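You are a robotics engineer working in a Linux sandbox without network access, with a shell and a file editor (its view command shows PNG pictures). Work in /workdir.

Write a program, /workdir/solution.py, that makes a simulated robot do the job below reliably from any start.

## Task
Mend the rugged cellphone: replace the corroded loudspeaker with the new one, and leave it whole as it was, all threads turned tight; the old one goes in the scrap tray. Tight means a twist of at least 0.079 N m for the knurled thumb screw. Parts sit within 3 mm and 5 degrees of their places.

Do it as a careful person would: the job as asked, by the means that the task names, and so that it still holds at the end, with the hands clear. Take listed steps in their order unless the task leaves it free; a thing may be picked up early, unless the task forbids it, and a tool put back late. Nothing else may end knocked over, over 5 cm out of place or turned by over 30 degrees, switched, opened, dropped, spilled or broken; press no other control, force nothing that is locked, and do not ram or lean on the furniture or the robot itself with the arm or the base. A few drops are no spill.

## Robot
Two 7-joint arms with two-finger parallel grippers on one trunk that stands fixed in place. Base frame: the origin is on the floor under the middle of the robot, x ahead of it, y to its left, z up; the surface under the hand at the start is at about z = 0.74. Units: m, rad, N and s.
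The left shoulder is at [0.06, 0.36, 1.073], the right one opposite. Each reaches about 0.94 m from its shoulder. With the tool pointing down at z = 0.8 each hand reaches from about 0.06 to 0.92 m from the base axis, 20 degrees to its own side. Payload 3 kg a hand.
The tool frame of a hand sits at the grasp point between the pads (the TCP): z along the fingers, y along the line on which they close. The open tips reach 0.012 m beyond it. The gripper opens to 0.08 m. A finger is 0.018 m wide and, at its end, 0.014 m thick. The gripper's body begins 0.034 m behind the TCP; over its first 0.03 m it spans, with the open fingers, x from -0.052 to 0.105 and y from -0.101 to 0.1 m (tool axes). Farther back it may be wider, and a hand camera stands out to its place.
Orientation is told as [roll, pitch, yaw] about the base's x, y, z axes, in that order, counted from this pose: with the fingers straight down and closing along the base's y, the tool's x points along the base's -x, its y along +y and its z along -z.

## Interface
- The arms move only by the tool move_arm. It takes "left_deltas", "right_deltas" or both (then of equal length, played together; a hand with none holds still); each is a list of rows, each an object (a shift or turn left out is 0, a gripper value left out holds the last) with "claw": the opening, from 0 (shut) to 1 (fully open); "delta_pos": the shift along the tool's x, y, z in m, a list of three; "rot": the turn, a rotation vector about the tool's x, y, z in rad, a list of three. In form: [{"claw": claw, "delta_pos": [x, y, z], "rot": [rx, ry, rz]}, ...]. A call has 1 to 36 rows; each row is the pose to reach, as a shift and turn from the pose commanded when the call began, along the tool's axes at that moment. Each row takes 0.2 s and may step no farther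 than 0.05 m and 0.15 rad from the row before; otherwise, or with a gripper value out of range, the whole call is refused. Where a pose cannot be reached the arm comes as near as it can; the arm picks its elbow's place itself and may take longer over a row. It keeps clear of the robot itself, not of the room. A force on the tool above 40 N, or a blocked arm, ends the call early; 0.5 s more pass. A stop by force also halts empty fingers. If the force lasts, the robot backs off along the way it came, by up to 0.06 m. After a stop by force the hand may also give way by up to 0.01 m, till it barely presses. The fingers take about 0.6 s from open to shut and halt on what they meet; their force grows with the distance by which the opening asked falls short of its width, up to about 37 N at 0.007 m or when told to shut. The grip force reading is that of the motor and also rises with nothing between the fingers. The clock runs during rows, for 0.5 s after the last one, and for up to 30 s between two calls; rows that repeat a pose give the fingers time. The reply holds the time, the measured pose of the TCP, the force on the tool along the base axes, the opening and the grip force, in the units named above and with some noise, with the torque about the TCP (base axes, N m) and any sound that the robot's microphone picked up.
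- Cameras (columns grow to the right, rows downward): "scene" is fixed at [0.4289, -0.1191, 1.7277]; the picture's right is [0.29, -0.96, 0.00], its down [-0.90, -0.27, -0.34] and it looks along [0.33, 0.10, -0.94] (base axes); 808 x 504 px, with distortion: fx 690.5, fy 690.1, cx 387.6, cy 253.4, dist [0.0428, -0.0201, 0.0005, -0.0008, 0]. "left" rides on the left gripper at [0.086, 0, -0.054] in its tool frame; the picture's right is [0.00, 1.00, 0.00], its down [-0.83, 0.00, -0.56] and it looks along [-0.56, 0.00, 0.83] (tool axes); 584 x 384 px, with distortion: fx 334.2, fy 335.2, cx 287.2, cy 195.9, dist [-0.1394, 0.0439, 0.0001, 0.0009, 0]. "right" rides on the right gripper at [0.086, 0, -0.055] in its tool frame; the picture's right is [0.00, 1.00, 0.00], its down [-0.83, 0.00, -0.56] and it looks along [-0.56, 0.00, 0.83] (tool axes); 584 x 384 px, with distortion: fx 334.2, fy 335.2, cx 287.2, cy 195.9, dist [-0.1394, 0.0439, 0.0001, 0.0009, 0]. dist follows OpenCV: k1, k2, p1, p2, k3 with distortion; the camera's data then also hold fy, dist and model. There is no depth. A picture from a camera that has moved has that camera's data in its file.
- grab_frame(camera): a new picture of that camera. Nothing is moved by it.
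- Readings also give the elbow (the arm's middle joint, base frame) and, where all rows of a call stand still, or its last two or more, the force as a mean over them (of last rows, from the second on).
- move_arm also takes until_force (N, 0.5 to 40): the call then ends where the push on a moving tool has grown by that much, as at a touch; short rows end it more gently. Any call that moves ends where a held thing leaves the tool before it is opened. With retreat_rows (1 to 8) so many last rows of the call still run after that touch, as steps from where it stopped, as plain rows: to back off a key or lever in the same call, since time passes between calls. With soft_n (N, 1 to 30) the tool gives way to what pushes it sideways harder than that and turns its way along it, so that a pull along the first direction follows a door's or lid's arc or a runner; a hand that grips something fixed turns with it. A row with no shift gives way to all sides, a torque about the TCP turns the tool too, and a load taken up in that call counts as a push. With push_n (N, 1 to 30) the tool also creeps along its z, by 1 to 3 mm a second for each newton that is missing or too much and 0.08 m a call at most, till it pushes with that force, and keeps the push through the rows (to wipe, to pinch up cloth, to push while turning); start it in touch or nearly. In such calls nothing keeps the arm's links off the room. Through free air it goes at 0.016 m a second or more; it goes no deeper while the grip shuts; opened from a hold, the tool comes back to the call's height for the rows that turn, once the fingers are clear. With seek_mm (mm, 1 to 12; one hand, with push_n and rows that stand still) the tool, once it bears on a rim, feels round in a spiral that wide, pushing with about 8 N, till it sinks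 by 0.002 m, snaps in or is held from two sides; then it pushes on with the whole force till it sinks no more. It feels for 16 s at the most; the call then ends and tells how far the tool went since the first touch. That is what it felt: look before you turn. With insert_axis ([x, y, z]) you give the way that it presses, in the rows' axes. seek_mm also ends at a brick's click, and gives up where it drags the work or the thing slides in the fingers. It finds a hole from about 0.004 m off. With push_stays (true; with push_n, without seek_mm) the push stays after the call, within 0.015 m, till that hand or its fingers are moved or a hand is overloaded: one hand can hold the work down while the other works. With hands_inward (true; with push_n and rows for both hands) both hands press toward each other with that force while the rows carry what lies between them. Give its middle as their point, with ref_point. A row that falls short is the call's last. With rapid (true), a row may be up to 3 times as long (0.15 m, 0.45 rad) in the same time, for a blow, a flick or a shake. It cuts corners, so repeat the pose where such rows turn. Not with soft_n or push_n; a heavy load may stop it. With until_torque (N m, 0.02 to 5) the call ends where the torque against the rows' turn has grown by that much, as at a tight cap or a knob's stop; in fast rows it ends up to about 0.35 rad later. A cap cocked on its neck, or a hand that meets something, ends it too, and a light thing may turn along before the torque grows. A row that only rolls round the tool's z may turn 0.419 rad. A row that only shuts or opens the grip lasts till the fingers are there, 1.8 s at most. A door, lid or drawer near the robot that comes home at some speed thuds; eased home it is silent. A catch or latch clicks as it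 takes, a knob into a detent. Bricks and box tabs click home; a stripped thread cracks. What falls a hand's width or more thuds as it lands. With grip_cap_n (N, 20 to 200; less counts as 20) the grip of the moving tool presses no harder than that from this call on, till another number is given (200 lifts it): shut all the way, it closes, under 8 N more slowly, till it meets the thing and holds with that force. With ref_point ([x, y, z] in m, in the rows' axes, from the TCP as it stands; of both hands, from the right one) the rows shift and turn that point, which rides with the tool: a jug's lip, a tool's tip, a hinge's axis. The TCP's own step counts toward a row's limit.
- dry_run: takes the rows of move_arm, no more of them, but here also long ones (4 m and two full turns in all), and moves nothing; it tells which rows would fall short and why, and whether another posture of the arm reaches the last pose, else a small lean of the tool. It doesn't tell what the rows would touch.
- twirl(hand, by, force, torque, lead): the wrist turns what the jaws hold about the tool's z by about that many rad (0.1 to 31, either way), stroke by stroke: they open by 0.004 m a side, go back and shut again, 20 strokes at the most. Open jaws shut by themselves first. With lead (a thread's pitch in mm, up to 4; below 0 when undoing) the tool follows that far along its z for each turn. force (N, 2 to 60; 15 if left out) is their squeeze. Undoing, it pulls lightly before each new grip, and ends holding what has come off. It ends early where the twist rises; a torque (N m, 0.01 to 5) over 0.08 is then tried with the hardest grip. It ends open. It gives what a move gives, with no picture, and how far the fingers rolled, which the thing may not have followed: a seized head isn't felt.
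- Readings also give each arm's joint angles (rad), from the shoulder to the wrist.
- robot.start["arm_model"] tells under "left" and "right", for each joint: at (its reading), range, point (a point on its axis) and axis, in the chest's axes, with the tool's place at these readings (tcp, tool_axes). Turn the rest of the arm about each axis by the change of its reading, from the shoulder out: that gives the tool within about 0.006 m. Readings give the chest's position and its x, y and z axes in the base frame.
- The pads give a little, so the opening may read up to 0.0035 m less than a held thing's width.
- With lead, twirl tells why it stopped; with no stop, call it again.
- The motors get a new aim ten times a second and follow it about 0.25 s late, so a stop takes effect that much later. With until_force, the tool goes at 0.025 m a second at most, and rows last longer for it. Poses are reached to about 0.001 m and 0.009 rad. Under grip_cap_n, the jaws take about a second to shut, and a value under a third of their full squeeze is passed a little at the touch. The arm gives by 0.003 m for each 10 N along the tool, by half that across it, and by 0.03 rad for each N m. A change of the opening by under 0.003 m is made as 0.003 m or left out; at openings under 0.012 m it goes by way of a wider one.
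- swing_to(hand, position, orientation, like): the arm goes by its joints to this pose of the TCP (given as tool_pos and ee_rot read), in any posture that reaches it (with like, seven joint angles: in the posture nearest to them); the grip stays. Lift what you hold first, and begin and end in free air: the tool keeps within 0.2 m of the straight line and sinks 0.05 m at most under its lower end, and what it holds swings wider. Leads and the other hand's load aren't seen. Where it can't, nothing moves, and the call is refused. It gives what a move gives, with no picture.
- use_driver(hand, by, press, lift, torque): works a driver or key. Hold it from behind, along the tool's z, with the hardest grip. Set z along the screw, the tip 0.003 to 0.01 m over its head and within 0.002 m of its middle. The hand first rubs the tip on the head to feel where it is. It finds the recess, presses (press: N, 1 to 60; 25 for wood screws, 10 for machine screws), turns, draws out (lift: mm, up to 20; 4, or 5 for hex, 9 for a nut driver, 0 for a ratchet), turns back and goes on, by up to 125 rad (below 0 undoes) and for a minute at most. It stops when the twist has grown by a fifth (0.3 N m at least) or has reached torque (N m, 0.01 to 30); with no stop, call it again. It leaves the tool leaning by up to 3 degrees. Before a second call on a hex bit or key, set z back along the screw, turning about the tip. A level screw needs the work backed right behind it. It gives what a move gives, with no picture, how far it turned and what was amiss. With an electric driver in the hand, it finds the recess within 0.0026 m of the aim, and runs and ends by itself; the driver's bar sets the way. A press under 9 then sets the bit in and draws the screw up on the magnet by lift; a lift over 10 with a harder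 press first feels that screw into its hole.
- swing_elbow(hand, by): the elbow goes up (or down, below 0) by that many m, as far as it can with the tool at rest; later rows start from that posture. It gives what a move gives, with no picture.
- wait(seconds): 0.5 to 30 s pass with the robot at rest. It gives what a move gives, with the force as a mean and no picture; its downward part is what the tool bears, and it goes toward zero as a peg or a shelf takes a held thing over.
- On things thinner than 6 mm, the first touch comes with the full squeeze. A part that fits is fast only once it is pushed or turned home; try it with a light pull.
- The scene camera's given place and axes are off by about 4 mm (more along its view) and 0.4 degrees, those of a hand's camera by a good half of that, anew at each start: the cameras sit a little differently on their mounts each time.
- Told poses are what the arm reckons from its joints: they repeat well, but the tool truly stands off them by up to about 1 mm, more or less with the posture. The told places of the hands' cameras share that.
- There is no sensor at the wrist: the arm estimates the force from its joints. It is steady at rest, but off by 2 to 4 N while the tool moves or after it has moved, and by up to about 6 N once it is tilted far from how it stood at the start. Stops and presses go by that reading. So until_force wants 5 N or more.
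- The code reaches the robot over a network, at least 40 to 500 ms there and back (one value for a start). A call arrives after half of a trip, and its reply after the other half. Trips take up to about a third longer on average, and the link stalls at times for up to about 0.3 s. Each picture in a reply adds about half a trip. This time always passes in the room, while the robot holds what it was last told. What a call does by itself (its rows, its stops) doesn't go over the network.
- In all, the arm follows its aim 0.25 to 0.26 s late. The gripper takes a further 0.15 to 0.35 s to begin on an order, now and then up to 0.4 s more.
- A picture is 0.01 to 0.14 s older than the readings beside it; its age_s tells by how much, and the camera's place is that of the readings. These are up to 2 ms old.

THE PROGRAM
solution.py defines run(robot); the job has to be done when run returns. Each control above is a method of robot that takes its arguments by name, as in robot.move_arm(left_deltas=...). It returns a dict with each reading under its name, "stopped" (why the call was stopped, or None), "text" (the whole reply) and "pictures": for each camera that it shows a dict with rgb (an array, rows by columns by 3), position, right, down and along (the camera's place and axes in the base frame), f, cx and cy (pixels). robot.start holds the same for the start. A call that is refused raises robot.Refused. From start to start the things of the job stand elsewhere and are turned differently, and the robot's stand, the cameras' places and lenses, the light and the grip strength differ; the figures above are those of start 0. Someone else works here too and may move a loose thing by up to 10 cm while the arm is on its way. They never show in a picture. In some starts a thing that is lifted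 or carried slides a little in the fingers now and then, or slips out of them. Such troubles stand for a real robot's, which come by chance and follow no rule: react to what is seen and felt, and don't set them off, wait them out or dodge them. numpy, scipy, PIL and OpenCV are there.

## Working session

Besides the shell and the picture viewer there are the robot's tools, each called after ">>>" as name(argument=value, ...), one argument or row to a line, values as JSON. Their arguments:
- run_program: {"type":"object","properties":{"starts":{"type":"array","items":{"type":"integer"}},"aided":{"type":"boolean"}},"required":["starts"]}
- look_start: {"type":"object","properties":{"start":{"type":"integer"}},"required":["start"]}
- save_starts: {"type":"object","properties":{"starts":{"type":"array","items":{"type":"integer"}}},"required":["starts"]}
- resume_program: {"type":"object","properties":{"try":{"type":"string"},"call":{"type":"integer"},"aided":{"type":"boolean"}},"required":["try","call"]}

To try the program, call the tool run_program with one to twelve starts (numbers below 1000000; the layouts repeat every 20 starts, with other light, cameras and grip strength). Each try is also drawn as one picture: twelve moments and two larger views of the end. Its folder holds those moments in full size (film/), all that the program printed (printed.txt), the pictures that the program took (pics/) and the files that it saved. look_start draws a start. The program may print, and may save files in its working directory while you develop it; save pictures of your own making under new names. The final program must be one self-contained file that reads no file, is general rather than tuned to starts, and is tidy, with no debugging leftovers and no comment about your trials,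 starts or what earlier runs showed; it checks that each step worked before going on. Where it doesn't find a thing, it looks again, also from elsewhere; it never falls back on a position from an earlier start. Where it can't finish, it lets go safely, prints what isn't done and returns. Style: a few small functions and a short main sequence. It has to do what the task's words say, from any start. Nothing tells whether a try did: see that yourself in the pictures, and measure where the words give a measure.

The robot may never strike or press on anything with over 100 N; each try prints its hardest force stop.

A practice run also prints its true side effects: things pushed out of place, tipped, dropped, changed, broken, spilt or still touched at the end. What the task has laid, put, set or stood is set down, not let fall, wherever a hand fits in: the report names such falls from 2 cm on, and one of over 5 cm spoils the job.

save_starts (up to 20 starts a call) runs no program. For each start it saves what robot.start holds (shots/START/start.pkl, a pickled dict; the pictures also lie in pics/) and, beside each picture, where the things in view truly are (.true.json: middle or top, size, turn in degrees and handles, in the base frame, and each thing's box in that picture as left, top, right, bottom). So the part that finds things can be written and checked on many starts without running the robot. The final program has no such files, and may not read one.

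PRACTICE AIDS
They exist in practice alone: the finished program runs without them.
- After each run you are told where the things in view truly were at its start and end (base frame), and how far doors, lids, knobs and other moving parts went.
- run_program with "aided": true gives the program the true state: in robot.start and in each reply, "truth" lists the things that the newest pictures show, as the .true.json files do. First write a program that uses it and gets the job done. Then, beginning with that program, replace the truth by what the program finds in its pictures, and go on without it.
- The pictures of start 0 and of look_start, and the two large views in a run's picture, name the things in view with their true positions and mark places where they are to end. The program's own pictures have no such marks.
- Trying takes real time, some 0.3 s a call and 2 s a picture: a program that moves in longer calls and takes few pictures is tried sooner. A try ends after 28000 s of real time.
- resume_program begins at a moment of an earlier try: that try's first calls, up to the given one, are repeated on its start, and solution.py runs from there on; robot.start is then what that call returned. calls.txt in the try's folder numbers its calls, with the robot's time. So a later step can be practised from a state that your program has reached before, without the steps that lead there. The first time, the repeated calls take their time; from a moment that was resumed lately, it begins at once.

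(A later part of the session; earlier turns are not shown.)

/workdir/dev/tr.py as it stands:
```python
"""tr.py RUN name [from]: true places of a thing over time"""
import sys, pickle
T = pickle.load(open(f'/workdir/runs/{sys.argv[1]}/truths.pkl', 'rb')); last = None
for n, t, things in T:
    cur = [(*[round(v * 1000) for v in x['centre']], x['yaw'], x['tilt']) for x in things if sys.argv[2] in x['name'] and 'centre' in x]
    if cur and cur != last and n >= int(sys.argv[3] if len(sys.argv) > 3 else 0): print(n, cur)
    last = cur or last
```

>>> run_program(
  starts=[48,49,53,54,11,55,56,57,58,59,68,69],
  aided=true,
)

```text
start 48: the program ran to its end; ended at 1276 s after 475 calls; force stops 0; side effects: none; picture: runs/026_start48/film.png
truly, at the start (base frame, m): new loudspeaker middle [0.635, -0.104, 0.755], turned -95.0 degrees; yellow rear shell middle [0.608, 0.06, 0.771], turned -90.0 degrees; knurled thumb screw middle [0.608, 0.115, 0.782], turned -90.0 degrees; knurled thumb screw middle [0.608, 0.005, 0.782], turned -90.0 degrees; scrap tray top [0.538, -0.18, 0.744], turned -90.0 degrees; screw stand middle [0.688, 0.26, 0.746], turned -90.0 degrees; rugged cellphone middle [0.608, 0.06, 0.766], turned -90.0 degrees; scrap tray middle [0.538, -0.18, 0.751], turned -90.0 degrees; leaflet middle [0.904, 0.094, 0.873], turned -93.0 degrees; spare part rest middle [0.635, -0.104, 0.746], turned -95.0 degrees
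truly, at the end (base frame, m): yellow rear shell middle [0.608, 0.06, 0.771], turned -90.0 degrees; knurled thumb screw middle [0.608, 0.115, 0.783], turned -30.0 degrees; knurled thumb screw middle [0.608, 0.005, 0.783], turned -128.0 degrees; corroded loudspeaker middle [0.538, -0.181, 0.747], turned 0.0 degrees; scrap tray top [0.538, -0.18, 0.744], turned -90.0 degrees; scrap tray middle [0.538, -0.18, 0.751], turned -90.0 degrees; screw stand middle [0.688, 0.26, 0.746], turned -90.0 degrees; red clamp bar middle [0.563, 0.72, 0.757], turned -90.0 degrees; black thumb nut middle [0.503, 0.748, 0.753], turned -90.0 degrees; spare part rest middle [0.635, -0.104, 0.746], turned -95.0 degrees; red clamp bar middle [0.618, 0.72, 0.757], turned -90.0 degrees; clamp rest middle [0.603, 0.72, 0.746], turned -90.0 degrees; module board middle [0.603, -0.725, 0.746], turned -90.0 degrees; rugged cellphone middle [0.608, 0.06, 0.766], turned -90.0 degrees
A thumb screw is as tight as the fingers can turn it, which may not be enough.
A thumb screw is as tight as the fingers can turn it, which may not be enough.
calls 475 looks 108 t 1276.3

start 49: the program ran to its end; ended at 828 s after 293 calls; force stops 0; side effects: none; picture: runs/026_start49/film.png
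truly, at the start (base frame, m): new loudspeaker middle [0.7, -0.186, 0.755], turned -89.0 degrees; yellow rear shell middle [0.608, 0.06, 0.771], turned -90.0 degrees; knurled thumb screw middle [0.608, 0.115, 0.782], turned -90.0 degrees; knurled thumb screw middle [0.608, 0.005, 0.782], turned -90.0 degrees; scrap tray top [0.578, -0.123, 0.744], turned -97.0 degrees; spare part rest middle [0.7, -0.186, 0.746], turned -89.0 degrees; scrap tray middle [0.578, -0.123, 0.751], turned -97.0 degrees; screw stand middle [0.688, 0.26, 0.746], turned -90.0 degrees; rugged cellphone middle [0.608, 0.06, 0.766], turned -90.0 degrees; leaflet middle [0.883, 0.137, 0.873], turned -85.0 degrees
truly, at the end (base frame, m): yellow rear shell middle [0.611, 0.06, 0.772], turned -90.0 degrees; knurled thumb screw middle [0.688, 0.284, 0.753], turned -105.0 degrees; knurled thumb screw middle [0.688, 0.236, 0.753], turned -82.0 degrees; corroded loudspeaker middle [0.578, -0.124, 0.747], turned -7.0 degrees; scrap tray top [0.578, -0.123, 0.744], turned -97.0 degrees; screw stand middle [0.688, 0.26, 0.746], turned -90.0 degrees; scrap tray middle [0.578, -0.123, 0.751], turned -97.0 degrees; spare part rest middle [0.7, -0.186, 0.746], turned -89.0 degrees; clamp rest middle [0.603, 0.72, 0.746], turned -90.0 degrees; module board middle [0.603, -0.725, 0.746], turned -90.0 degrees; rugged cellphone middle [0.608, 0.06, 0.766], turned -90.0 degrees
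Stopped, as the open phone is nowhere to be seen. Not done: put back the rear shell; turn the upper screw tight; turn the lower screw tight
calls 293 looks 92 t 828.5

start 53: the program ran to its end; ended at 1380 s after 419 calls; force stops 0; side effects: none; picture: runs/026_start53/film.png
truly, at the start (base frame, m): new loudspeaker middle [0.692, -0.131, 0.755], turned -94.0 degrees; yellow rear shell middle [0.608, 0.11, 0.771], turned -90.0 degrees; knurled thumb screw middle [0.608, 0.165, 0.782], turned -90.0 degrees; knurled thumb screw middle [0.608, 0.055, 0.782], turned -90.0 degrees; scrap tray top [0.561, -0.072, 0.744], turned -133.0 degrees; screw stand middle [0.688, 0.31, 0.746], turned -90.0 degrees; rugged cellphone middle [0.608, 0.11, 0.766], turned -90.0 degrees; scrap tray middle [0.561, -0.072, 0.751], turned -133.0 degrees; spare part rest middle [0.692, -0.131, 0.746], turned -94.0 degrees; leaflet middle [0.893, 0.043, 0.873], turned -79.0 degrees
truly, at the end (base frame, m): yellow rear shell middle [0.608, 0.11, 0.771], turned -90.0 degrees; knurled thumb screw middle [0.608, 0.165, 0.782], turned -132.0 degrees; knurled thumb screw middle [0.608, 0.055, 0.782], turned -119.0 degrees; corroded loudspeaker middle [0.562, -0.073, 0.747], turned -43.0 degrees; scrap tray top [0.561, -0.072, 0.744], turned -133.0 degrees; screw stand middle [0.689, 0.31, 0.746], turned -91.0 degrees; module board middle [0.603, -0.675, 0.746], turned -90.0 degrees; rugged cellphone middle [0.608, 0.11, 0.766], turned -90.0 degrees; scrap tray middle [0.561, -0.072, 0.751], turned -133.0 degrees; spare part rest middle [0.692, -0.131, 0.746], turned -94.0 degrees
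calls 419 looks 101 t 1379.6

start 54: the program ran to its end; ended at 890 s after 301 calls; force stops 0; side effects: none; picture: runs/026_start54/film.png
truly, at the start (base frame, m): new loudspeaker middle [0.753, -0.029, 0.755], turned -109.0 degrees; yellow rear shell middle [0.608, 0.06, 0.771], turned -90.0 degrees; knurled thumb screw middle [0.608, 0.115, 0.782], turned -90.0 degrees; knurled thumb screw middle [0.608, 0.005, 0.782], turned -90.0 degrees; scrap tray top [0.56, -0.104, 0.744], turned -170.0 degrees; scrap tray middle [0.56, -0.104, 0.751], turned -170.0 degrees; rugged cellphone middle [0.608, 0.06, 0.766], turned -90.0 degrees; spare part rest middle [0.753, -0.029, 0.746], turned -109.0 degrees; screw stand middle [0.688, 0.26, 0.746], turned -90.0 degrees; leaflet middle [0.934, 0.002, 0.873], turned -84.0 degrees
truly, at the end (base frame, m): new loudspeaker middle [0.518, 0.031, 0.743], turned -160.0 degrees; grey inner frame middle [0.52, 0.193, 0.743], turned -90.0 degrees; blue battery middle [0.608, 0.208, 0.744], turned -90.0 degrees; yellow rear shell middle [0.443, -0.015, 0.75], turned -91.0 degrees; knurled thumb screw middle [0.688, 0.284, 0.753], turned -99.0 degrees; knurled thumb screw middle [0.688, 0.236, 0.753], turned -96.0 degrees; corroded loudspeaker middle [0.56, -0.104, 0.747], turned -80.0 degrees; scrap tray top [0.56, -0.104, 0.744], turned -170.0 degrees; screw stand middle [0.688, 0.26, 0.746], turned -90.0 degrees; scrap tray middle [0.56, -0.104, 0.751], turned -170.0 degrees; clamp rest middle [0.603, 0.72, 0.746], turned -90.0 degrees; module board middle [0.603, -0.725, 0.746], turned -90.0 degrees; rugged cellphone middle [0.608, 0.06, 0.766], turned -90.0 degrees
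Stopped, as the new loudspeaker is nowhere to be seen. Not done: fit the new loudspeaker; put back the inner frame; put back the battery; put back the rear shell; turn the upper screw tight; turn the lower screw tight
calls 301 looks 98 t 889.5

start 11: the program ran to its end; ended at 881 s after 312 calls; force stops 0; side effects: none; picture: runs/026_start11/film.png
truly, at the start (base frame, m): new loudspeaker middle [0.847, -0.166, 0.755], turned -124.0 degrees; yellow rear shell middle [0.758, 0.06, 0.771], turned -90.0 degrees; knurled thumb screw middle [0.758, 0.115, 0.782], turned -90.0 degrees; knurled thumb screw middle [0.758, 0.005, 0.782], turned -90.0 degrees; scrap tray top [0.688, -0.18, 0.744], turned -90.0 degrees; rugged cellphone middle [0.758, 0.06, 0.766], turned -90.0 degrees; screw stand middle [0.838, 0.26, 0.746], turned -90.0 degrees; scrap tray middle [0.688, -0.18, 0.751], turned -90.0 degrees
truly, at the end (base frame, m): grey inner frame middle [0.757, 0.06, 0.771], turned -90.0 degrees; yellow rear shell middle [0.757, 0.06, 0.771], turned -90.0 degrees; knurled thumb screw middle [0.838, 0.284, 0.753], turned -100.0 degrees; knurled thumb screw middle [0.838, 0.236, 0.753], turned -75.0 degrees; corroded loudspeaker middle [0.688, -0.18, 0.747], turned 179.0 degrees; scrap tray top [0.688, -0.18, 0.744], turned -90.0 degrees; scrap tray middle [0.688, -0.18, 0.751], turned -90.0 degrees
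Stopped, as the rear shell does not go into its place. Not done: put back the rear shell; turn the upper screw tight; turn the lower screw tight
calls 312 looks 90 t 880.9

start 55: the program ran to its end; ended at 1300 s after 412 calls; force stops 0; side effects: none; picture: runs/026_start55/film.png
truly, at the start (base frame, m): new loudspeaker middle [0.72, 0.048, 0.755], turned -85.0 degrees; yellow rear shell middle [0.658, 0.21, 0.771], turned -90.0 degrees; knurled thumb screw middle [0.658, 0.265, 0.782], turned -90.0 degrees; knurled thumb screw middle [0.658, 0.155, 0.782], turned -90.0 degrees; scrap tray top [0.613, 0.042, 0.744], turned -98.0 degrees; scrap tray middle [0.613, 0.042, 0.751], turned -98.0 degrees; spare part rest middle [0.72, 0.048, 0.746], turned -85.0 degrees; screw stand middle [0.738, 0.41, 0.746], turned -90.0 degrees; rugged cellphone middle [0.658, 0.21, 0.766], turned -90.0 degrees
truly, at the end (base frame, m): yellow rear shell middle [0.658, 0.21, 0.771], turned -90.0 degrees; knurled thumb screw middle [0.658, 0.265, 0.782], turned -144.0 degrees; knurled thumb screw middle [0.658, 0.155, 0.782], turned -131.0 degrees; corroded loudspeaker middle [0.613, 0.042, 0.747], turned -8.0 degrees; scrap tray top [0.613, 0.042, 0.744], turned -98.0 degrees; rugged cellphone middle [0.658, 0.21, 0.766], turned -90.0 degrees; module board middle [0.653, -0.575, 0.746], turned -90.0 degrees; screw stand middle [0.738, 0.409, 0.746], turned -90.0 degrees
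calls 412 looks 101 t 1300.1

start 56: the program ran to its end; ended at 1311 s after 437 calls; force stops 0; side effects: none; picture: runs/026_start56/film.png
truly, at the start (base frame, m): new loudspeaker middle [0.732, -0.062, 0.755], turned -85.0 degrees; yellow rear shell middle [0.658, 0.06, 0.771], turned -90.0 degrees; knurled thumb screw middle [0.658, 0.115, 0.782], turned -90.0 degrees; knurled thumb screw middle [0.658, 0.005, 0.782], turned -90.0 degrees; scrap tray top [0.588, -0.18, 0.744], turned -90.0 degrees; scrap tray middle [0.588, -0.18, 0.751], turned -90.0 degrees; rugged cellphone middle [0.658, 0.06, 0.766], turned -90.0 degrees; screw stand middle [0.738, 0.26, 0.746], turned -90.0 degrees; spare part rest middle [0.732, -0.062, 0.746], turned -85.0 degrees; leaflet middle [0.943, 0.051, 0.873], turned -79.0 degrees
truly, at the end (base frame, m): yellow rear shell middle [0.658, 0.06, 0.771], turned -90.0 degrees; knurled thumb screw middle [0.658, 0.115, 0.782], turned -141.0 degrees; knurled thumb screw middle [0.658, 0.005, 0.784], turned -99.0 degrees; corroded loudspeaker middle [0.588, -0.18, 0.747], turned 0.0 degrees; scrap tray top [0.588, -0.18, 0.744], turned -90.0 degrees; scrap tray middle [0.588, -0.18, 0.751], turned -90.0 degrees; screw stand middle [0.738, 0.261, 0.746], turned -90.0 degrees
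A thumb screw is as tight as the fingers can turn it, which may not be enough.
calls 437 looks 101 t 1310.7

start 57: the program ran to its end; ended at 510 s after 90 calls; force stops 0; side effects: none; picture: runs/026_start57/film.png
truly, at the start (base frame, m): new loudspeaker middle [0.633, -0.158, 0.755], turned -89.0 degrees; yellow rear shell middle [0.608, 0.11, 0.771], turned -90.0 degrees; knurled thumb screw middle [0.608, 0.165, 0.782], turned -90.0 degrees; knurled thumb screw middle [0.608, 0.055, 0.782], turned -90.0 degrees; scrap tray top [0.538, -0.13, 0.744], turned -90.0 degrees; screw stand middle [0.688, 0.31, 0.746], turned -90.0 degrees; scrap tray middle [0.538, -0.13, 0.751], turned -90.0 degrees; rugged cellphone middle [0.608, 0.11, 0.766], turned -90.0 degrees; spare part rest middle [0.633, -0.158, 0.746], turned -89.0 degrees; leaflet middle [0.881, 0.172, 0.873], turned -100.0 degrees; black thumb nut middle [0.503, 0.686, 0.753], turned -90.0 degrees
truly, at the end (base frame, m): new loudspeaker middle [0.633, -0.158, 0.755], turned -89.0 degrees; yellow rear shell middle [0.608, 0.11, 0.771], turned -90.0 degrees; knurled thumb screw middle [0.688, 0.335, 0.753], turned 82.0 degrees; knurled thumb screw middle [0.688, 0.309, 0.752], turned -99.0 degrees; scrap tray top [0.538, -0.13, 0.744], turned -90.0 degrees; screw stand middle [0.688, 0.311, 0.746], turned -90.0 degrees; scrap tray middle [0.538, -0.13, 0.751], turned -90.0 degrees; spare part rest middle [0.633, -0.158, 0.746], turned -89.0 degrees; module board middle [0.603, -0.675, 0.746], turned -90.0 degrees; rugged cellphone middle [0.608, 0.11, 0.766], turned -90.0 degrees
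Stopped, as . Not done: take out the lower screw; take off the rear shell; take off the battery; take off the inner frame; scrap the old loudspeaker; fit the new loudspeaker; put back the inner frame; put back the battery; put back the rear shell; turn the upper screw tight; turn the lower screw tight
calls 90 looks 29 t 510.4

start 58: the program ran to its end; ended at 1350 s after 456 calls; force stops 0; side effects: none; picture: runs/026_start58/film.png
truly, at the start (base frame, m): new loudspeaker middle [0.784, 0.036, 0.755], turned -95.0 degrees; yellow rear shell middle [0.708, 0.16, 0.771], turned -90.0 degrees; knurled thumb screw middle [0.708, 0.215, 0.782], turned -90.0 degrees; knurled thumb screw middle [0.708, 0.105, 0.782], turned -90.0 degrees; scrap tray top [0.67, 0.012, 0.744], turned 80.0 degrees; scrap tray middle [0.67, 0.012, 0.751], turned 80.0 degrees; spare part rest middle [0.784, 0.036, 0.746], turned -95.0 degrees; rugged cellphone middle [0.708, 0.16, 0.766], turned -90.0 degrees
truly, at the end (base frame, m): yellow rear shell middle [0.708, 0.159, 0.771], turned -90.0 degrees; knurled thumb screw middle [0.708, 0.215, 0.782], turned -137.0 degrees; knurled thumb screw middle [0.708, 0.105, 0.782], turned -136.0 degrees; corroded loudspeaker middle [0.671, 0.012, 0.747], turned -10.0 degrees; scrap tray top [0.67, 0.012, 0.744], turned 80.0 degrees; module board middle [0.703, -0.625, 0.746], turned -90.0 degrees; rugged cellphone middle [0.708, 0.16, 0.766], turned -90.0 degrees; screw stand middle [0.788, 0.36, 0.746], turned -90.0 degrees
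calls 456 looks 112 t 1349.7

start 59: the program ran to its end; ended at 798 s after 270 calls; force stops 0; side effects: none; picture: runs/026_start59/film.png
truly, at the start (base frame, m): new loudspeaker middle [0.683, -0.061, 0.755], turned -84.0 degrees; yellow rear shell middle [0.608, 0.06, 0.771], turned -90.0 degrees; knurled thumb screw middle [0.608, 0.115, 0.782], turned -90.0 degrees; knurled thumb screw middle [0.608, 0.005, 0.782], turned -90.0 degrees; scrap tray top [0.567, -0.123, 0.744], turned 167.0 degrees; scrap tray middle [0.567, -0.123, 0.751], turned 167.0 degrees; spare part rest middle [0.683, -0.061, 0.746], turned -84.0 degrees; rugged cellphone middle [0.608, 0.06, 0.766], turned -90.0 degrees; screw stand middle [0.688, 0.26, 0.746], turned -90.0 degrees
truly, at the end (base frame, m): new loudspeaker middle [0.649, -0.032, 0.754], turned -89.0 degrees; grey inner frame middle [0.52, 0.192, 0.743], turned -90.0 degrees; blue battery middle [0.608, 0.207, 0.744], turned -90.0 degrees; yellow rear shell middle [0.484, 0.061, 0.75], turned -90.0 degrees; knurled thumb screw middle [0.688, 0.284, 0.753], turned 76.0 degrees; knurled thumb screw middle [0.688, 0.236, 0.753], turned -100.0 degrees; corroded loudspeaker middle [0.568, -0.123, 0.747], turned -103.0 degrees; scrap tray top [0.567, -0.123, 0.744], turned 167.0 degrees; screw stand middle [0.688, 0.26, 0.746], turned -90.0 degrees; scrap tray middle [0.567, -0.123, 0.751], turned 167.0 degrees; clamp rest middle [0.603, 0.72, 0.746], turned -90.0 degrees; module board middle [0.603, -0.725, 0.746], turned -90.0 degrees; rugged cellphone middle [0.608, 0.06, 0.766], turned -90.0 degrees
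Stopped, as the new loudspeaker is nowhere to be seen. Not done: fit the new loudspeaker; put back the inner frame; put back the battery; put back the rear shell; turn the upper screw tight; turn the lower screw tight
calls 270 looks 94 t 797.9

start 68: the program ran to its end; ended at 1315 s after 427 calls; force stops 0; side effects: none; picture: runs/026_start68/film.png
truly, at the start (base frame, m): new loudspeaker middle [0.635, -0.104, 0.755], turned -95.0 degrees; yellow rear shell middle [0.608, 0.06, 0.771], turned -90.0 degrees; knurled thumb screw middle [0.608, 0.115, 0.782], turned -90.0 degrees; knurled thumb screw middle [0.608, 0.005, 0.782], turned -90.0 degrees; scrap tray top [0.538, -0.18, 0.744], turned -90.0 degrees; scrap tray middle [0.538, -0.18, 0.751], turned -90.0 degrees; spare part rest middle [0.635, -0.104, 0.746], turned -95.0 degrees; screw stand middle [0.688, 0.26, 0.746], turned -90.0 degrees; rugged cellphone middle [0.608, 0.06, 0.766], turned -90.0 degrees; leaflet middle [0.904, 0.094, 0.873], turned -93.0 degrees
truly, at the end (base frame, m): yellow rear shell middle [0.608, 0.06, 0.771], turned -90.0 degrees; knurled thumb screw middle [0.608, 0.115, 0.782], turned -135.0 degrees; knurled thumb screw middle [0.608, 0.005, 0.782], turned -151.0 degrees; corroded loudspeaker middle [0.537, -0.181, 0.747], turned 179.0 degrees; scrap tray top [0.538, -0.18, 0.744], turned -90.0 degrees; scrap tray middle [0.538, -0.18, 0.751], turned -90.0 degrees; screw stand middle [0.688, 0.26, 0.746], turned -90.0 degrees; spare part rest middle [0.635, -0.104, 0.746], turned -95.0 degrees; module board middle [0.603, -0.725, 0.746], turned -90.0 degrees; rugged cellphone middle [0.608, 0.06, 0.766], turned -90.0 degrees
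calls 427 looks 101 t 1314.5

start 69: the program ran to its end; ended at 1322 s after 407 calls; force stops 0; side effects: none; picture: runs/026_start69/film.png
truly, at the start (base frame, m): new loudspeaker middle [0.7, -0.186, 0.755], turned -89.0 degrees; yellow rear shell middle [0.608, 0.06, 0.771], turned -90.0 degrees; knurled thumb screw middle [0.608, 0.115, 0.782], turned -90.0 degrees; knurled thumb screw middle [0.608, 0.005, 0.782], turned -90.0 degrees; scrap tray top [0.578, -0.123, 0.744], turned -97.0 degrees; scrap tray middle [0.578, -0.123, 0.751], turned -97.0 degrees; spare part rest middle [0.7, -0.186, 0.746], turned -89.0 degrees; screw stand middle [0.688, 0.26, 0.746], turned -90.0 degrees; leaflet middle [0.883, 0.137, 0.873], turned -85.0 degrees; rugged cellphone middle [0.608, 0.06, 0.766], turned -90.0 degrees
truly, at the end (base frame, m): yellow rear shell middle [0.608, 0.06, 0.771], turned -90.0 degrees; knurled thumb screw middle [0.608, 0.115, 0.782], turned 45.0 degrees; knurled thumb screw middle [0.608, 0.005, 0.782], turned -131.0 degrees; corroded loudspeaker middle [0.578, -0.123, 0.747], turned -7.0 degrees; scrap tray top [0.578, -0.123, 0.744], turned -97.0 degrees; screw stand middle [0.687, 0.26, 0.746], turned -90.0 degrees; scrap tray middle [0.578, -0.123, 0.751], turned -97.0 degrees; spare part rest middle [0.7, -0.186, 0.746], turned -89.0 degrees; clamp rest middle [0.603, 0.72, 0.746], turned -90.0 degrees; module board middle [0.603, -0.725, 0.746], turned -90.0 degrees; rugged cellphone middle [0.608, 0.06, 0.766], turned -90.0 degrees
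calls 407 looks 103 t 1321.6
```

```bash
cd /workdir; python dev/sm.py 026; python dev/sl.py 026
```

```text
026_start11 g40 |0 |1 ok3.3 |2 ok3.0 |3 ok-0.0 |4 ok-0.3 |5 ok0.2 |6 ok0.9 |7 ok2.2 ok0.1 |8 ok-0.2 |9 ok-0.4 |10 seek[-1.4,0.2,0.2] FAIL@288:11.2 seek[-1.4,0.5,0.4] FAIL@294:11.2 seek[-0.3,0.4,-1.5] FAIL@300:9.3 seek[-1.2,1.7,-1.2] FAIL@306:9.3
     Stopped, as the rear shell does not go into its place. Not done: put back the rear shell; turn the upper screw tight; turn the low
026_start48 g31 |0 |1 ok2.3 |2 ok1.9 |3 ok0.1 |4 ok-0.5 |5 ok0.7 |6 ok-0.2 |7 ok0.1 |8 ok-0.2 ok0.0 |9 ok-0.5 |10 ok0.0 |11 ok0.1 t01 t01 t01 t0 t01 t01 t02 t01 t03 t01 t02 t01 t02 t0 t02 t01 t01 t02 |12 ok0.1 t03 t02 t04 t01 t01 t01 t01 t01 t02 t01 t0 t01 t01 t04 t02 t01 t09 t02
     A thumb screw is as tight as the fingers can turn it, which may not be enough.
026_start49 g33 |0 |1 ok2.9 |2 ok2.4 |3 ok0.1 |4 ok-0.2 |5 ok1.5 |6 ok0.3 |7 seek[-1.2,0.9,-0.4] ok-0.2 |8 ok0.4 |9 ok-0.2 |10 ok0.3
     Stopped, as the open phone is nowhere to be seen. Not done: put back the rear shell; turn the upper screw tight; turn the lower sc
026_start53 g33 |0 |1 ok3.1 |2 ok3.2 |3 ok-0.1 |4 ok-0.8 |5 ok0.4 |6 ok-0.3 |7 ok-0.0 |8 ok-0.5 |9 ok-0.7 |10 ok0.0 |11 ok0.0 t07 t06 t06 t08 t14 t13 t17 t1 |12 ok0.3 t06 t06 t08 t06 t08 t13 t06 t09 t06 t06 t09 t09 t11 t1 t09
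026_start54 g33 |0 |1 ok3.1 |2 HELD@101:1.0[1.3,0.1,0.0,0.0,-0.0,-0.0] ok0.9x4 |3 ok0.3 |4 ok-0.1 |5 ok0.4 |6 ok-0.0 |7 SLIP@202 SLIP@219 low@231:loudspeaker=0.42 low@241:loudspeaker=0.57 low@245:loudspeaker=0.54 low@249:loudspeaker=0.61 low@259:loudspeaker=0.31 low@266:loudspeaker=0.46 low@270:loudspeaker=0.53 low@274:loudspeaker=0.59 low@281:loudspeaker=0.51 low@285:loudspeaker=0.47 low@291:loudspeaker=0.41 low@295:loudspeaker=0.64 low@299:loudspeaker=0.65
     Stopped, as the new loudspeaker is nowhere to be seen. Not done: fit the new loudspeaker; put back the inner frame; put back the b
026_start55 g34 |0 |1 ok2.1 |2 ok2.1 |3 ok0.0 |4 ok-0.2 |5 ok0.3 |6 ok-0.1 |7 seek[1.0,-0.6,-0.3] ok-0.2 |8 ok-0.2 |9 ok-0.1 |10 ok-0.0 |11 ok0.5 t06 t07 t05 t07 t05 t06 t08 t07 t09 t09 t09 t11 t15 |12 ok0.4 t08 t05 t08 t09 t07 t16 t08 t09
026_start56 g33 |0 |1 HELD@64:1.0[1.6,-0.1,0.0,-0.0,-0.0,0.0] ok2.5 |2 ok0.6 |3 ok0.0 |4 ok-0.5 |5 ok0.5 |6 ok0.2 |7 seek[0.5,0.9,-0.1] ok-0.3 |8 seek[-1.6,0.3,-4.2] ok-0.2 |9 ok-0.5 |10 ok0.1 |11 ok0.2 t03 t03 t07 t07 t06 t07 t09 t08 t1 t13 t1 |12 ok0.5 t03 t0 t01 t03 t0 t01 t03 t02 t05 t0 t01 t03 t01 t0 t01 t02 t01 t03
     A thumb screw is as tight as the fingers can turn it, which may not be enough.
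026_start57 g38 |0 |1 HELD@64:1.0[1.8,-0.2,0.0,-0.0,-0.0,-0.0] ok1.8 |2 SLIP@88
     Stopped, as . Not done: take out the lower screw; take off the rear shell; take off the battery; take off the inner frame; scrap t
026_start58 g35 |0 |1 FAIL@67:0.3 ok0.3 |2 ok0.9 |3 ok0.2 |4 SLIP@136 ok-0.9 |5 ok0.1 |6 ok0.0 |7 ok0.3 seek[0.1,-1.1,-0.6] ok-0.5 |8 seek[-1.3,0.8,0.0] ok-0.4 |9 ok-0.9 |10 ok0.2 |11 ok0.1 t08 t06 t05 t13 t06 t16 t08 t07 |12 ok-0.1 t07 t07 t08 t06 t06 t07 t07 t08 t12 t03 t09 t12 t18
026_start59 g40 |0 |1 HELD@64:1.0[2.0,-0.0,0.0,-0.0,-0.0,0.0] ok1.7 |2 ok2.6x2 |3 ok0.1 |4 ok-0.3 |5 ok0.4 |6 ok-0.1 |7 SLIP@193 low@198:loudspeaker=0.38 low@204:loudspeaker=0.56 low@208:loudspeaker=0.42 low@212:loudspeaker=0.43 low@220:loudspeaker=0.47 low@226:loudspeaker=0.43 low@230:loudspeaker=0.34 low@234:loudspeaker=0.42 low@240:loudspeaker=0.58 low@250:loudspeaker=0.48 low@254:loudspeaker=0.46 low@260:loudspeaker=0.5 low@264:loudspeaker=0.66 low@268:loudspeaker=0.57
     Stopped, as the new loudspeaker is nowhere to be seen. Not done: fit the new loudspeaker; put back the inner frame; put back the b
026_start68 g42 |0 |1 ok2.7 |2 HELD@89:1.0[1.4,0.1,0.0,0.0,-0.0,-0.0] ok2.4 |3 ok-0.2 |4 ok-0.7 |5 ok1.3 |6 ok-0.0 |7 seek[-1.2,-0.5,0.1] ok0.4 |8 ok1.2 |9 ok-0.9 |10 ok0.1 |11 ok0.5 t12 t05 t06 t07 t13 t11 t1 t09 |12 ok-0.2 t09 t06 t06 t09 t09 t08 t09 t08 t04 t09 t09 t1 t1 t05 t09 t1 t12 t11
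026_start69 g42 |0 |1 HELD@64:1.0[1.4,-0.1,0.0,-0.0,-0.0,0.0] ok1.7 |2 HELD@89:1.0[2.0,-0.2,0.0,-0.0,-0.0,-0.0] ok1.9 |3 ok0.0 |4 ok-0.5 |5 ok0.7 |6 ok0.2 |7 ok0.8 |8 seek[-1.5,1.2,0.1] ok-0.3 |9 ok-0.4 |10 seek[-1.2,0.8,0.3] ok0.5 |11 ok0.4 t05 t08 t13 t12 t1 t03 t14 t05 t28 |12 ok0.0 t06 t07 t15 t15 t1 t07 t04 t12
026_start11 peaker#53[ 1.30 -0.80 -0.20]t5 peaker#59[0.40 0.00 0.30]t9  shell#87[ -0.30  -0.10 -10.50]t0  shell#88[ -0.10   0.10 -10.90]t0  shell#89[  0.30   0.50 -10.70]t0  shell#90[ 0.20  0.10 -8.90]t0
026_start48
026_start49 MOVED@286:aflet MOVED@290:aflet
026_start53
026_start54  screw#28[ 2.10  0.70 -1.00]t0  screw#28[2.10 0.70 0.10]t0
026_start55
026_start56
026_start57
026_start58
026_start59
026_start68
026_start69
```

```bash
cd /workdir; grep -n "twirl" runs/026_start48/log.txt | tail -6 | cut -c1-520; echo; grep -n "twirl" runs/026_start56/log.txt | tail -5 | cut -c1-520; echo;  grep -n "twirl" runs/026_start69/log.txt | tail -5 | cut -c1-520; grep twist runs/026_start69/log.txt | grep -v twirl| head -12
```

```text
72:  79   436.1     twirl l 0 {'by': -31, 'force': 20, 'lead': -0.8} [608.2   5.5 797.9  90.6  -0.2   0.0] F [ 2.1  0.5 -0.1] Tz -0.1 w 0.025 g 0.1  ['fingers rolled: -15.708', 'strokes: 6']
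74:  81   482.5     twirl l 0 {'by': -31, 'force': 20, 'lead': -0.8} [608.0   5.1 801.2  90.7  -0.3   0.2] F [ 0.5  0.8 -1.8] Tz -0.28 w 0.015 g 17.9 STOP ['fingers rolled: -9.425', 'strokes: 4', 'stopped: it has come off its thread and is still held']
338: 319   900.9     twirl l 0 {'by': 31, 'force': 15, 'lead': 0.8, 'torque': 0.1} [607.6 114.7 795.6 109.5  -0.3  -0.5] F [ 0.3  0.2 -1.4] Tz -0.08 w 0.0251 g 0.0  ['fingers rolled: 20.071', 'strokes: 7']
340: 321   951.8     twirl l 0 {'by': 31, 'force': 15, 'lead': 0.8, 'torque': 0.1} [607.9 114.9 793.7 104.0   0.0   0.0] F [ 2.8  0.8 -0.5] Tz -0.17 w 0.0251 g 0.1 STOP ['fingers rolled: 7.278', 'strokes: 6', 'stopped: the twist at the wrist rose to the torque asked for']
450: 410  1139.9     twirl l 0 {'by': 31, 'force': 15, 'lead': 0.8, 'torque': 0.1} [607.6   5.1 797.2 108.9   0.1  -0.5] F [-0.5  0.1 -0.4] Tz 0.19 w 0.0251 g 0.1  ['fingers rolled: 20.071', 'strokes: 7']
452: 412  1197.9     twirl l 0 {'by': 31, 'force': 15, 'lead': 0.8, 'torque': 0.1} [607.7   5.5 793.7 -76.8   0.2   0.0] F [ 2.9  1.7 -0.3] Tz -0.2 w 0.025 g 0.1 STOP ['fingers rolled: 10.297', 'strokes: 6', 'stopped: the twist at the wrist rose to the torque asked for']

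320: 301   929.6     twirl l 0 {'by': 31, 'force': 15, 'lead': 0.8, 'torque': 0.1} [658.4 115.0 796.2 119.9  -0.3  -0.5] F [ 1.0 -0.9 -0.9] Tz -0.24 w 0.0252 g 0.0  ['fingers rolled: 19.897', 'strokes: 7']
322: 303   994.4     twirl l 0 {'by': 31, 'force': 15, 'lead': 0.8, 'torque': 0.1} [658.4 115.8 794.0 119.7  -0.2  -0.3] F [ 0.9 -0.6  0.3] Tz -0.12 w 0.0252 g 0.0  ['fingers rolled: 15.708', 'strokes: 6']
324: 305  1021.0     twirl l 0 {'by': 31, 'force': 15, 'lead': 0.8, 'torque': 0.1} [ 658.5  114.5  794.2 -128.1    0.2    0.0] F [ 0.6  0.2 -1.2] Tz 0.02 w 0.0248 g 0.0 STOP ['fingers rolled: 1.833', 'strokes: 3', 'stopped: the twist at the wrist rose to the torque asked for']
405: 372  1183.0     twirl l 0 {'by': 31, 'force': 15, 'lead': 0.8, 'torque': 0.1} [658.2   5.2 797.3 109.0   0.0  -0.8] F [ 0.1 -0.2 -0.7] Tz -0.01 w 0.0252 g 0.1  ['fingers rolled: 20.071', 'strokes: 7']
407: 374  1219.8     twirl l 0 {'by': 31, 'force': 15, 'lead': 0.8, 'torque': 0.1} [658.3   5.1 794.1 139.5   0.1   0.0] F [ 1.3  0.2 -1.1] Tz 0.1 w 0.0248 g 0.1 STOP ['fingers rolled: 1.972', 'strokes: 4', 'stopped: the twist at the wrist rose to the torque asked for']

324: 307   996.1     twirl l 0 {'by': 31, 'force': 15, 'lead': 0.8, 'torque': 0.1} [608.1 115.0 793.8 109.6   0.1   0.0] F [ 1.1  0.6 -0.4] Tz -0.13 w 0.0252 g 0.0  ['fingers rolled: 15.708', 'strokes: 6']
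326: 309  1022.0     twirl l 0 {'by': 31, 'force': 15, 'lead': 0.8, 'torque': 0.1} [607.4 115.2 793.7 169.8   0.2   0.0] F [-0.3 -0.6 -0.4] Tz 0.01 w 0.0252 g 0.1 STOP ['fingers rolled: 1.431', 'strokes: 3', 'stopped: the twist at the wrist rose to the torque asked for']
399: 370  1178.7     twirl l 0 {'by': 31, 'force': 15, 'lead': 0.8, 'torque': 0.1} [607.9   4.5 796.1 109.6  -0.6  -0.6] F [ 1.7 -0.8 -1.2] Tz 0.07 w 0.0252 g 0.1  ['fingers rolled: 20.071', 'strokes: 7']
401: 372  1250.5     twirl l 0 {'by': 31, 'force': 15, 'lead': 0.8, 'torque': 0.1} [607.7   5.0 793.8 109.3   0.0  -0.1] F [ 0.1 -0.3  1.6] Tz 0.04 w 0.0452 g 0.1  ['fingers rolled: 15.708', 'strokes: 6']
403: 374  1277.7     twirl l 0 {'by': 31, 'force': 15, 'lead': 0.8, 'torque': 0.1} [ 606.7    4.3  793.9 -143.7    0.2    0.0] F [ 1.0 -0.4  1.5] Tz -0.09 w 0.0252 g 0.1 STOP ['fingers rolled: 1.955', 'strokes: 3', 'stopped: the twist at the wrist rose to the torque asked for']
 314  1031.4 twist 0.05 [608, 115, 782, 68.0, 0]
 317  1035.0 twist 0.08 [608, 115, 782, 63.0, 0]
 320  1038.6 twist 0.13 [608, 115, 782, 59.0, 0]
 323  1042.3 twist 0.12 [608, 115, 782, 54.0, 0]
 326  1046.0 twist 0.1 [608, 115, 782, 49.0, 0]
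 329  1049.6 twist 0.03 [608, 115, 782, 47.0, 0]
 332  1053.2 twist 0.14 [608, 115, 782, 46.0, 0]
 335  1056.6 twist -0.05 [608, 115, 782, 46.0, 0]
 338  1060.5 twist 0.28 [608, 115, 782, 45.0, 0]
 379  1285.8 twist 0.06 [608, 5, 782, -112.0, 0]
 382  1289.3 twist 0.07 [608, 5, 782, -117.0, 0]
 385  1292.7 twist 0.15 [608, 5, 782, -122.0, 0]
```

```bash
cd /workdir; for s in 54 57 58 59; do echo == $s; grep -B4 -A2 "left the tool" runs/026_start$s/log.txt | cut -c1-170; done; python dev/tr.py 026_start54 "new loud" 190 | head; python dev/tr.py 026_start59 "new loud" 180 | head; python dev/tr.py 026_start58 "battery" 120 | head -8
```

```text
== 54
 198   700.5     move_ r 2  [753.5 -27.4 807.3  71.1  -0.1   0.0] F [-1.4  0.3  1.9] Tz 0.39 w 0.0421 g 0.1  
 199   705.2     move_ r 20 {'until_force': 8} [753.8 -28.8 768.1  71.1  -0.1   0.0] F [-0.8  0.1  3.8] Tz 0.27 w 0.0421 g 0.0  
 200   707.0     move_ r 1  [753.9 -28.9 768.3  71.5  -0.1   0.0] F [-0.6 -0.5  3.1] Tz 0.15 w 0.0269 g 31.9  
 201   709.6     move_ r 8 {'until_force': 20} [753.2 -28.2 810.9  71.5  -0.1   0.1] F [-1.4  0.5  0.3] Tz 0.06 w 0.0269 g 31.9  
 202   712.5     move_ r 12  [567.3  31.7 830.4  90.1  -0.1   0.0] F [ 3.3 -0.9  3.0] Tz 0.03 w 0.0047 g 0.2 STOP ['stopped in row 12 (right hand): the held thing left th
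 203   713.4     move_ r 1 {'until_force': 20} [567.5  31.7 830.3  90.1  -0.1   0.0] F [ 3.4 -0.8  3.1] Tz 0.02 w 0.0 g 23.9  
 204   717.7     move_ r 14  [ 450.1 -399.5 1000.0    0.0    0.0   -0.1] F [-1.4 -2.1  0.9] Tz 0.13 w 0.0796 g 0.1  
--
 215   744.4     move_ l 25 {'until_force': 8} [ 529.8   14.8  758.2 -177.8    0.0    0.0] F [-0.2  0.7  1.4] Tz -0.02 w 0.0417 g 0.1  
 216   745.3     move_ l 1 {'until_force': 8} [ 529.9   14.8  756.8 -177.8    0.0    0.0] F [-0.8  0.5  0.6] Tz 0.03 w 0.0417 g 0.1  
 217   747.2     move_ l 1  [ 529.9   14.8  756.8 -177.8    0.0    0.0] F [-0.8  0.4  0.6] Tz 0.02 w 0.0269 g 32.1  
 218   750.2     move_ l 10 {'until_force': 20} [ 529.9   15.3  810.9 -177.8    0.0    0.0] F [-1.0  0.4  0.1] Tz 0.02 w 0.0269 g 31.7  
 219   753.2     move_ l 15  [563.5  30.9 829.1 -99.9  -0.3  -0.1] F [-1.0  1.1  0.0] Tz 0.05 w 0.0 g 22.4 STOP ['stopped in row 12 (left hand): the held thing left the t
 220   754.2     move_ l 1 {'until_force': 20} [563.5  31.0 829.1 -99.9  -0.3  -0.1] F [-1.0  1.0  0.1] Tz 0.04 w 0.0 g 21.5  
 221   755.8     move_ l 4  [523.4  38.4 827.5 -99.9   0.1   0.2] F [-0.3 -0.6  0.0] Tz -0.03 w 0.08 g 0.1  
== 57
  82   498.8     move_ l 1  [607.9  55.1 801.0 100.9   0.1  -0.2] F [ 0.5  2.3 -0.1] Tz -0.04 w 0.0146 g 38.1  
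  83   499.8     move_ l 2 {'until_force': 20} [607.6  55.0 808.1 100.9   0.1  -0.2] F [ 0.5  1.7 -1.0] Tz -0.17 w 0.0146 g 37.6  
  84   503.8     move_ l 17  [687.0 309.1 809.0   0.4   0.1   0.0] F [ 1.1  1.3 -0.7] Tz -0.13 w 0.0146 g 38.0  
  86   505.6     move_ l 5  [687.3 268.7 829.0  -0.1   0.1   0.0] F [0.4 1.2 1.9] Tz -0.21 w 0.0146 g 38.0  
  88   507.2     move_ l 5  [687.4 309.5 807.7  -0.1   0.1  -0.1] F [-1.0  1.6  1.0] Tz 0.04 w 0.0 g 0.2 STOP ['stopped in row 5 (left hand): the held thing left the tool
  89   509.6     move_ l 8  [449.6 399.9 999.9   0.0  -0.1  -0.1] F [0.0 1.6 1.7] Tz 0.0 w 0.0797 g 0.1  
  90   510.4     move_ r 1  [ 449.6 -399.9  999.7   -0.2   -0.1    0.0] F [-1.4  0.1 -0.2] Tz 0.02 w 0.0799 g 0.1  
== 58
 132   557.9     move_ l 2  [707.9 161.7 807.7 -89.6   0.1   0.0] F [1.0 0.5 2.2] Tz 0.05 w 0.0518 g 0.0  
 133   560.9     move_ l 12 {'until_force': 8} [707.5 161.9 784.4 -90.1   0.1   0.0] F [0.0 1.5 2.8] Tz 0.0 w 0.0518 g 0.0  
 134   562.6     move_ l 1  [707.4 161.9 784.3 -90.1   0.1  -0.1] F [-0.1  1.5  2.7] Tz 0.0 w 0.0367 g 34.7  
 135   564.1     move_ l 5 {'until_force': 20} [707.3 161.4 808.6 -90.1   0.1  -0.1] F [0.7 1.5 0.9] Tz 0.1 w 0.0367 g 33.6  
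 136   566.5     move_ l 10  [707.7 308.7 807.8 -90.1   0.0   0.0] F [0.5 1.1 1.4] Tz 0.08 w 0.0061 g 0.0 STOP ['stopped in row 10 (left hand): the held thing left the to
 137   567.3     move_ l 1 {'until_force': 20} [707.8 308.6 808.0 -90.1   0.0   0.0] F [0.4 1.0 1.5] Tz 0.07 w 0.0 g 26.5  
 138   568.7     move_ l 4  [667.2 308.7 827.7 -90.1   0.0   0.0] F [2.0 0.4 1.4] Tz -0.09 w 0.0799 g 0.0  
== 59
 189   678.8     move_ l 2  [683.9 -61.8 807.5 -84.3   0.0   0.1] F [-0.8 -0.6  1.6] Tz 0.0 w 0.0418 g 0.1  
 190   683.4     move_ l 20 {'until_force': 8} [683.2 -62.7 767.9 -84.3   0.0   0.1] F [-0.4  0.0  2.2] Tz 0.13 w 0.0418 g 0.1  
 191   685.1     move_ l 1  [683.4 -62.7 768.1 -84.3   0.0   0.1] F [-0.4  0.0  2.0] Tz 0.14 w 0.0266 g 38.7  
 192   687.5     move_ l 8 {'until_force': 20} [683.2 -62.5 811.0 -84.3   0.0   0.1] F [-1.4 -0.8  0.6] Tz -0.04 w 0.0266 g 39.0  
 193   689.0     move_ l 10  [622.4 -12.1 822.4 -87.5   0.0  -0.2] F [-1.4 -2.1  1.0] Tz 0.03 w 0.0 g 30.3 STOP ['stopped in row 5 (left hand): the held thing left the to
 194   689.9     move_ l 1 {'until_force': 20} [622.5 -12.1 822.1 -87.5   0.0  -0.2] F [-1.5 -2.2  1.1] Tz 0.04 w 0.0 g 30.5  
 195   691.3     move_ l 4  [582.3 -13.6 827.0 -87.5  -0.1   0.0] F [-1.2 -0.5  1.2] Tz -0.01 w 0.0799 g 0.1  
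200 [(754, -29, 756, -109.0, 0)]
201 [(753, -29, 798, -109.0, 0)]
202 [(530, 15, 743, -178.0, 0)]
217 [(530, 15, 744, -178.0, 0)]
218 [(530, 15, 798, -178.0, 0)]
219 [(518, 31, 743, -160.0, 180)]
191 [(683, -61, 756, -84.0, 0)]
192 [(683, -61, 798, -84.0, 0)]
193 [(649, -32, 754, -89.0, 34)]
134 [(708, 161, 774, -90.0, 0)]
135 [(708, 160, 799, -90.0, 0)]
136 [(711, 309, 744, -88.0, 0)]
145 [(711, 308, 744, -88.0, 0)]
146 [(710, 309, 799, -88.0, 0)]
147 [(708, 307, 799, -90.0, 0)]
149 [(708, 308, 796, -90.0, 0)]
150 [(708, 308, 748, -90.0, 0)]
```

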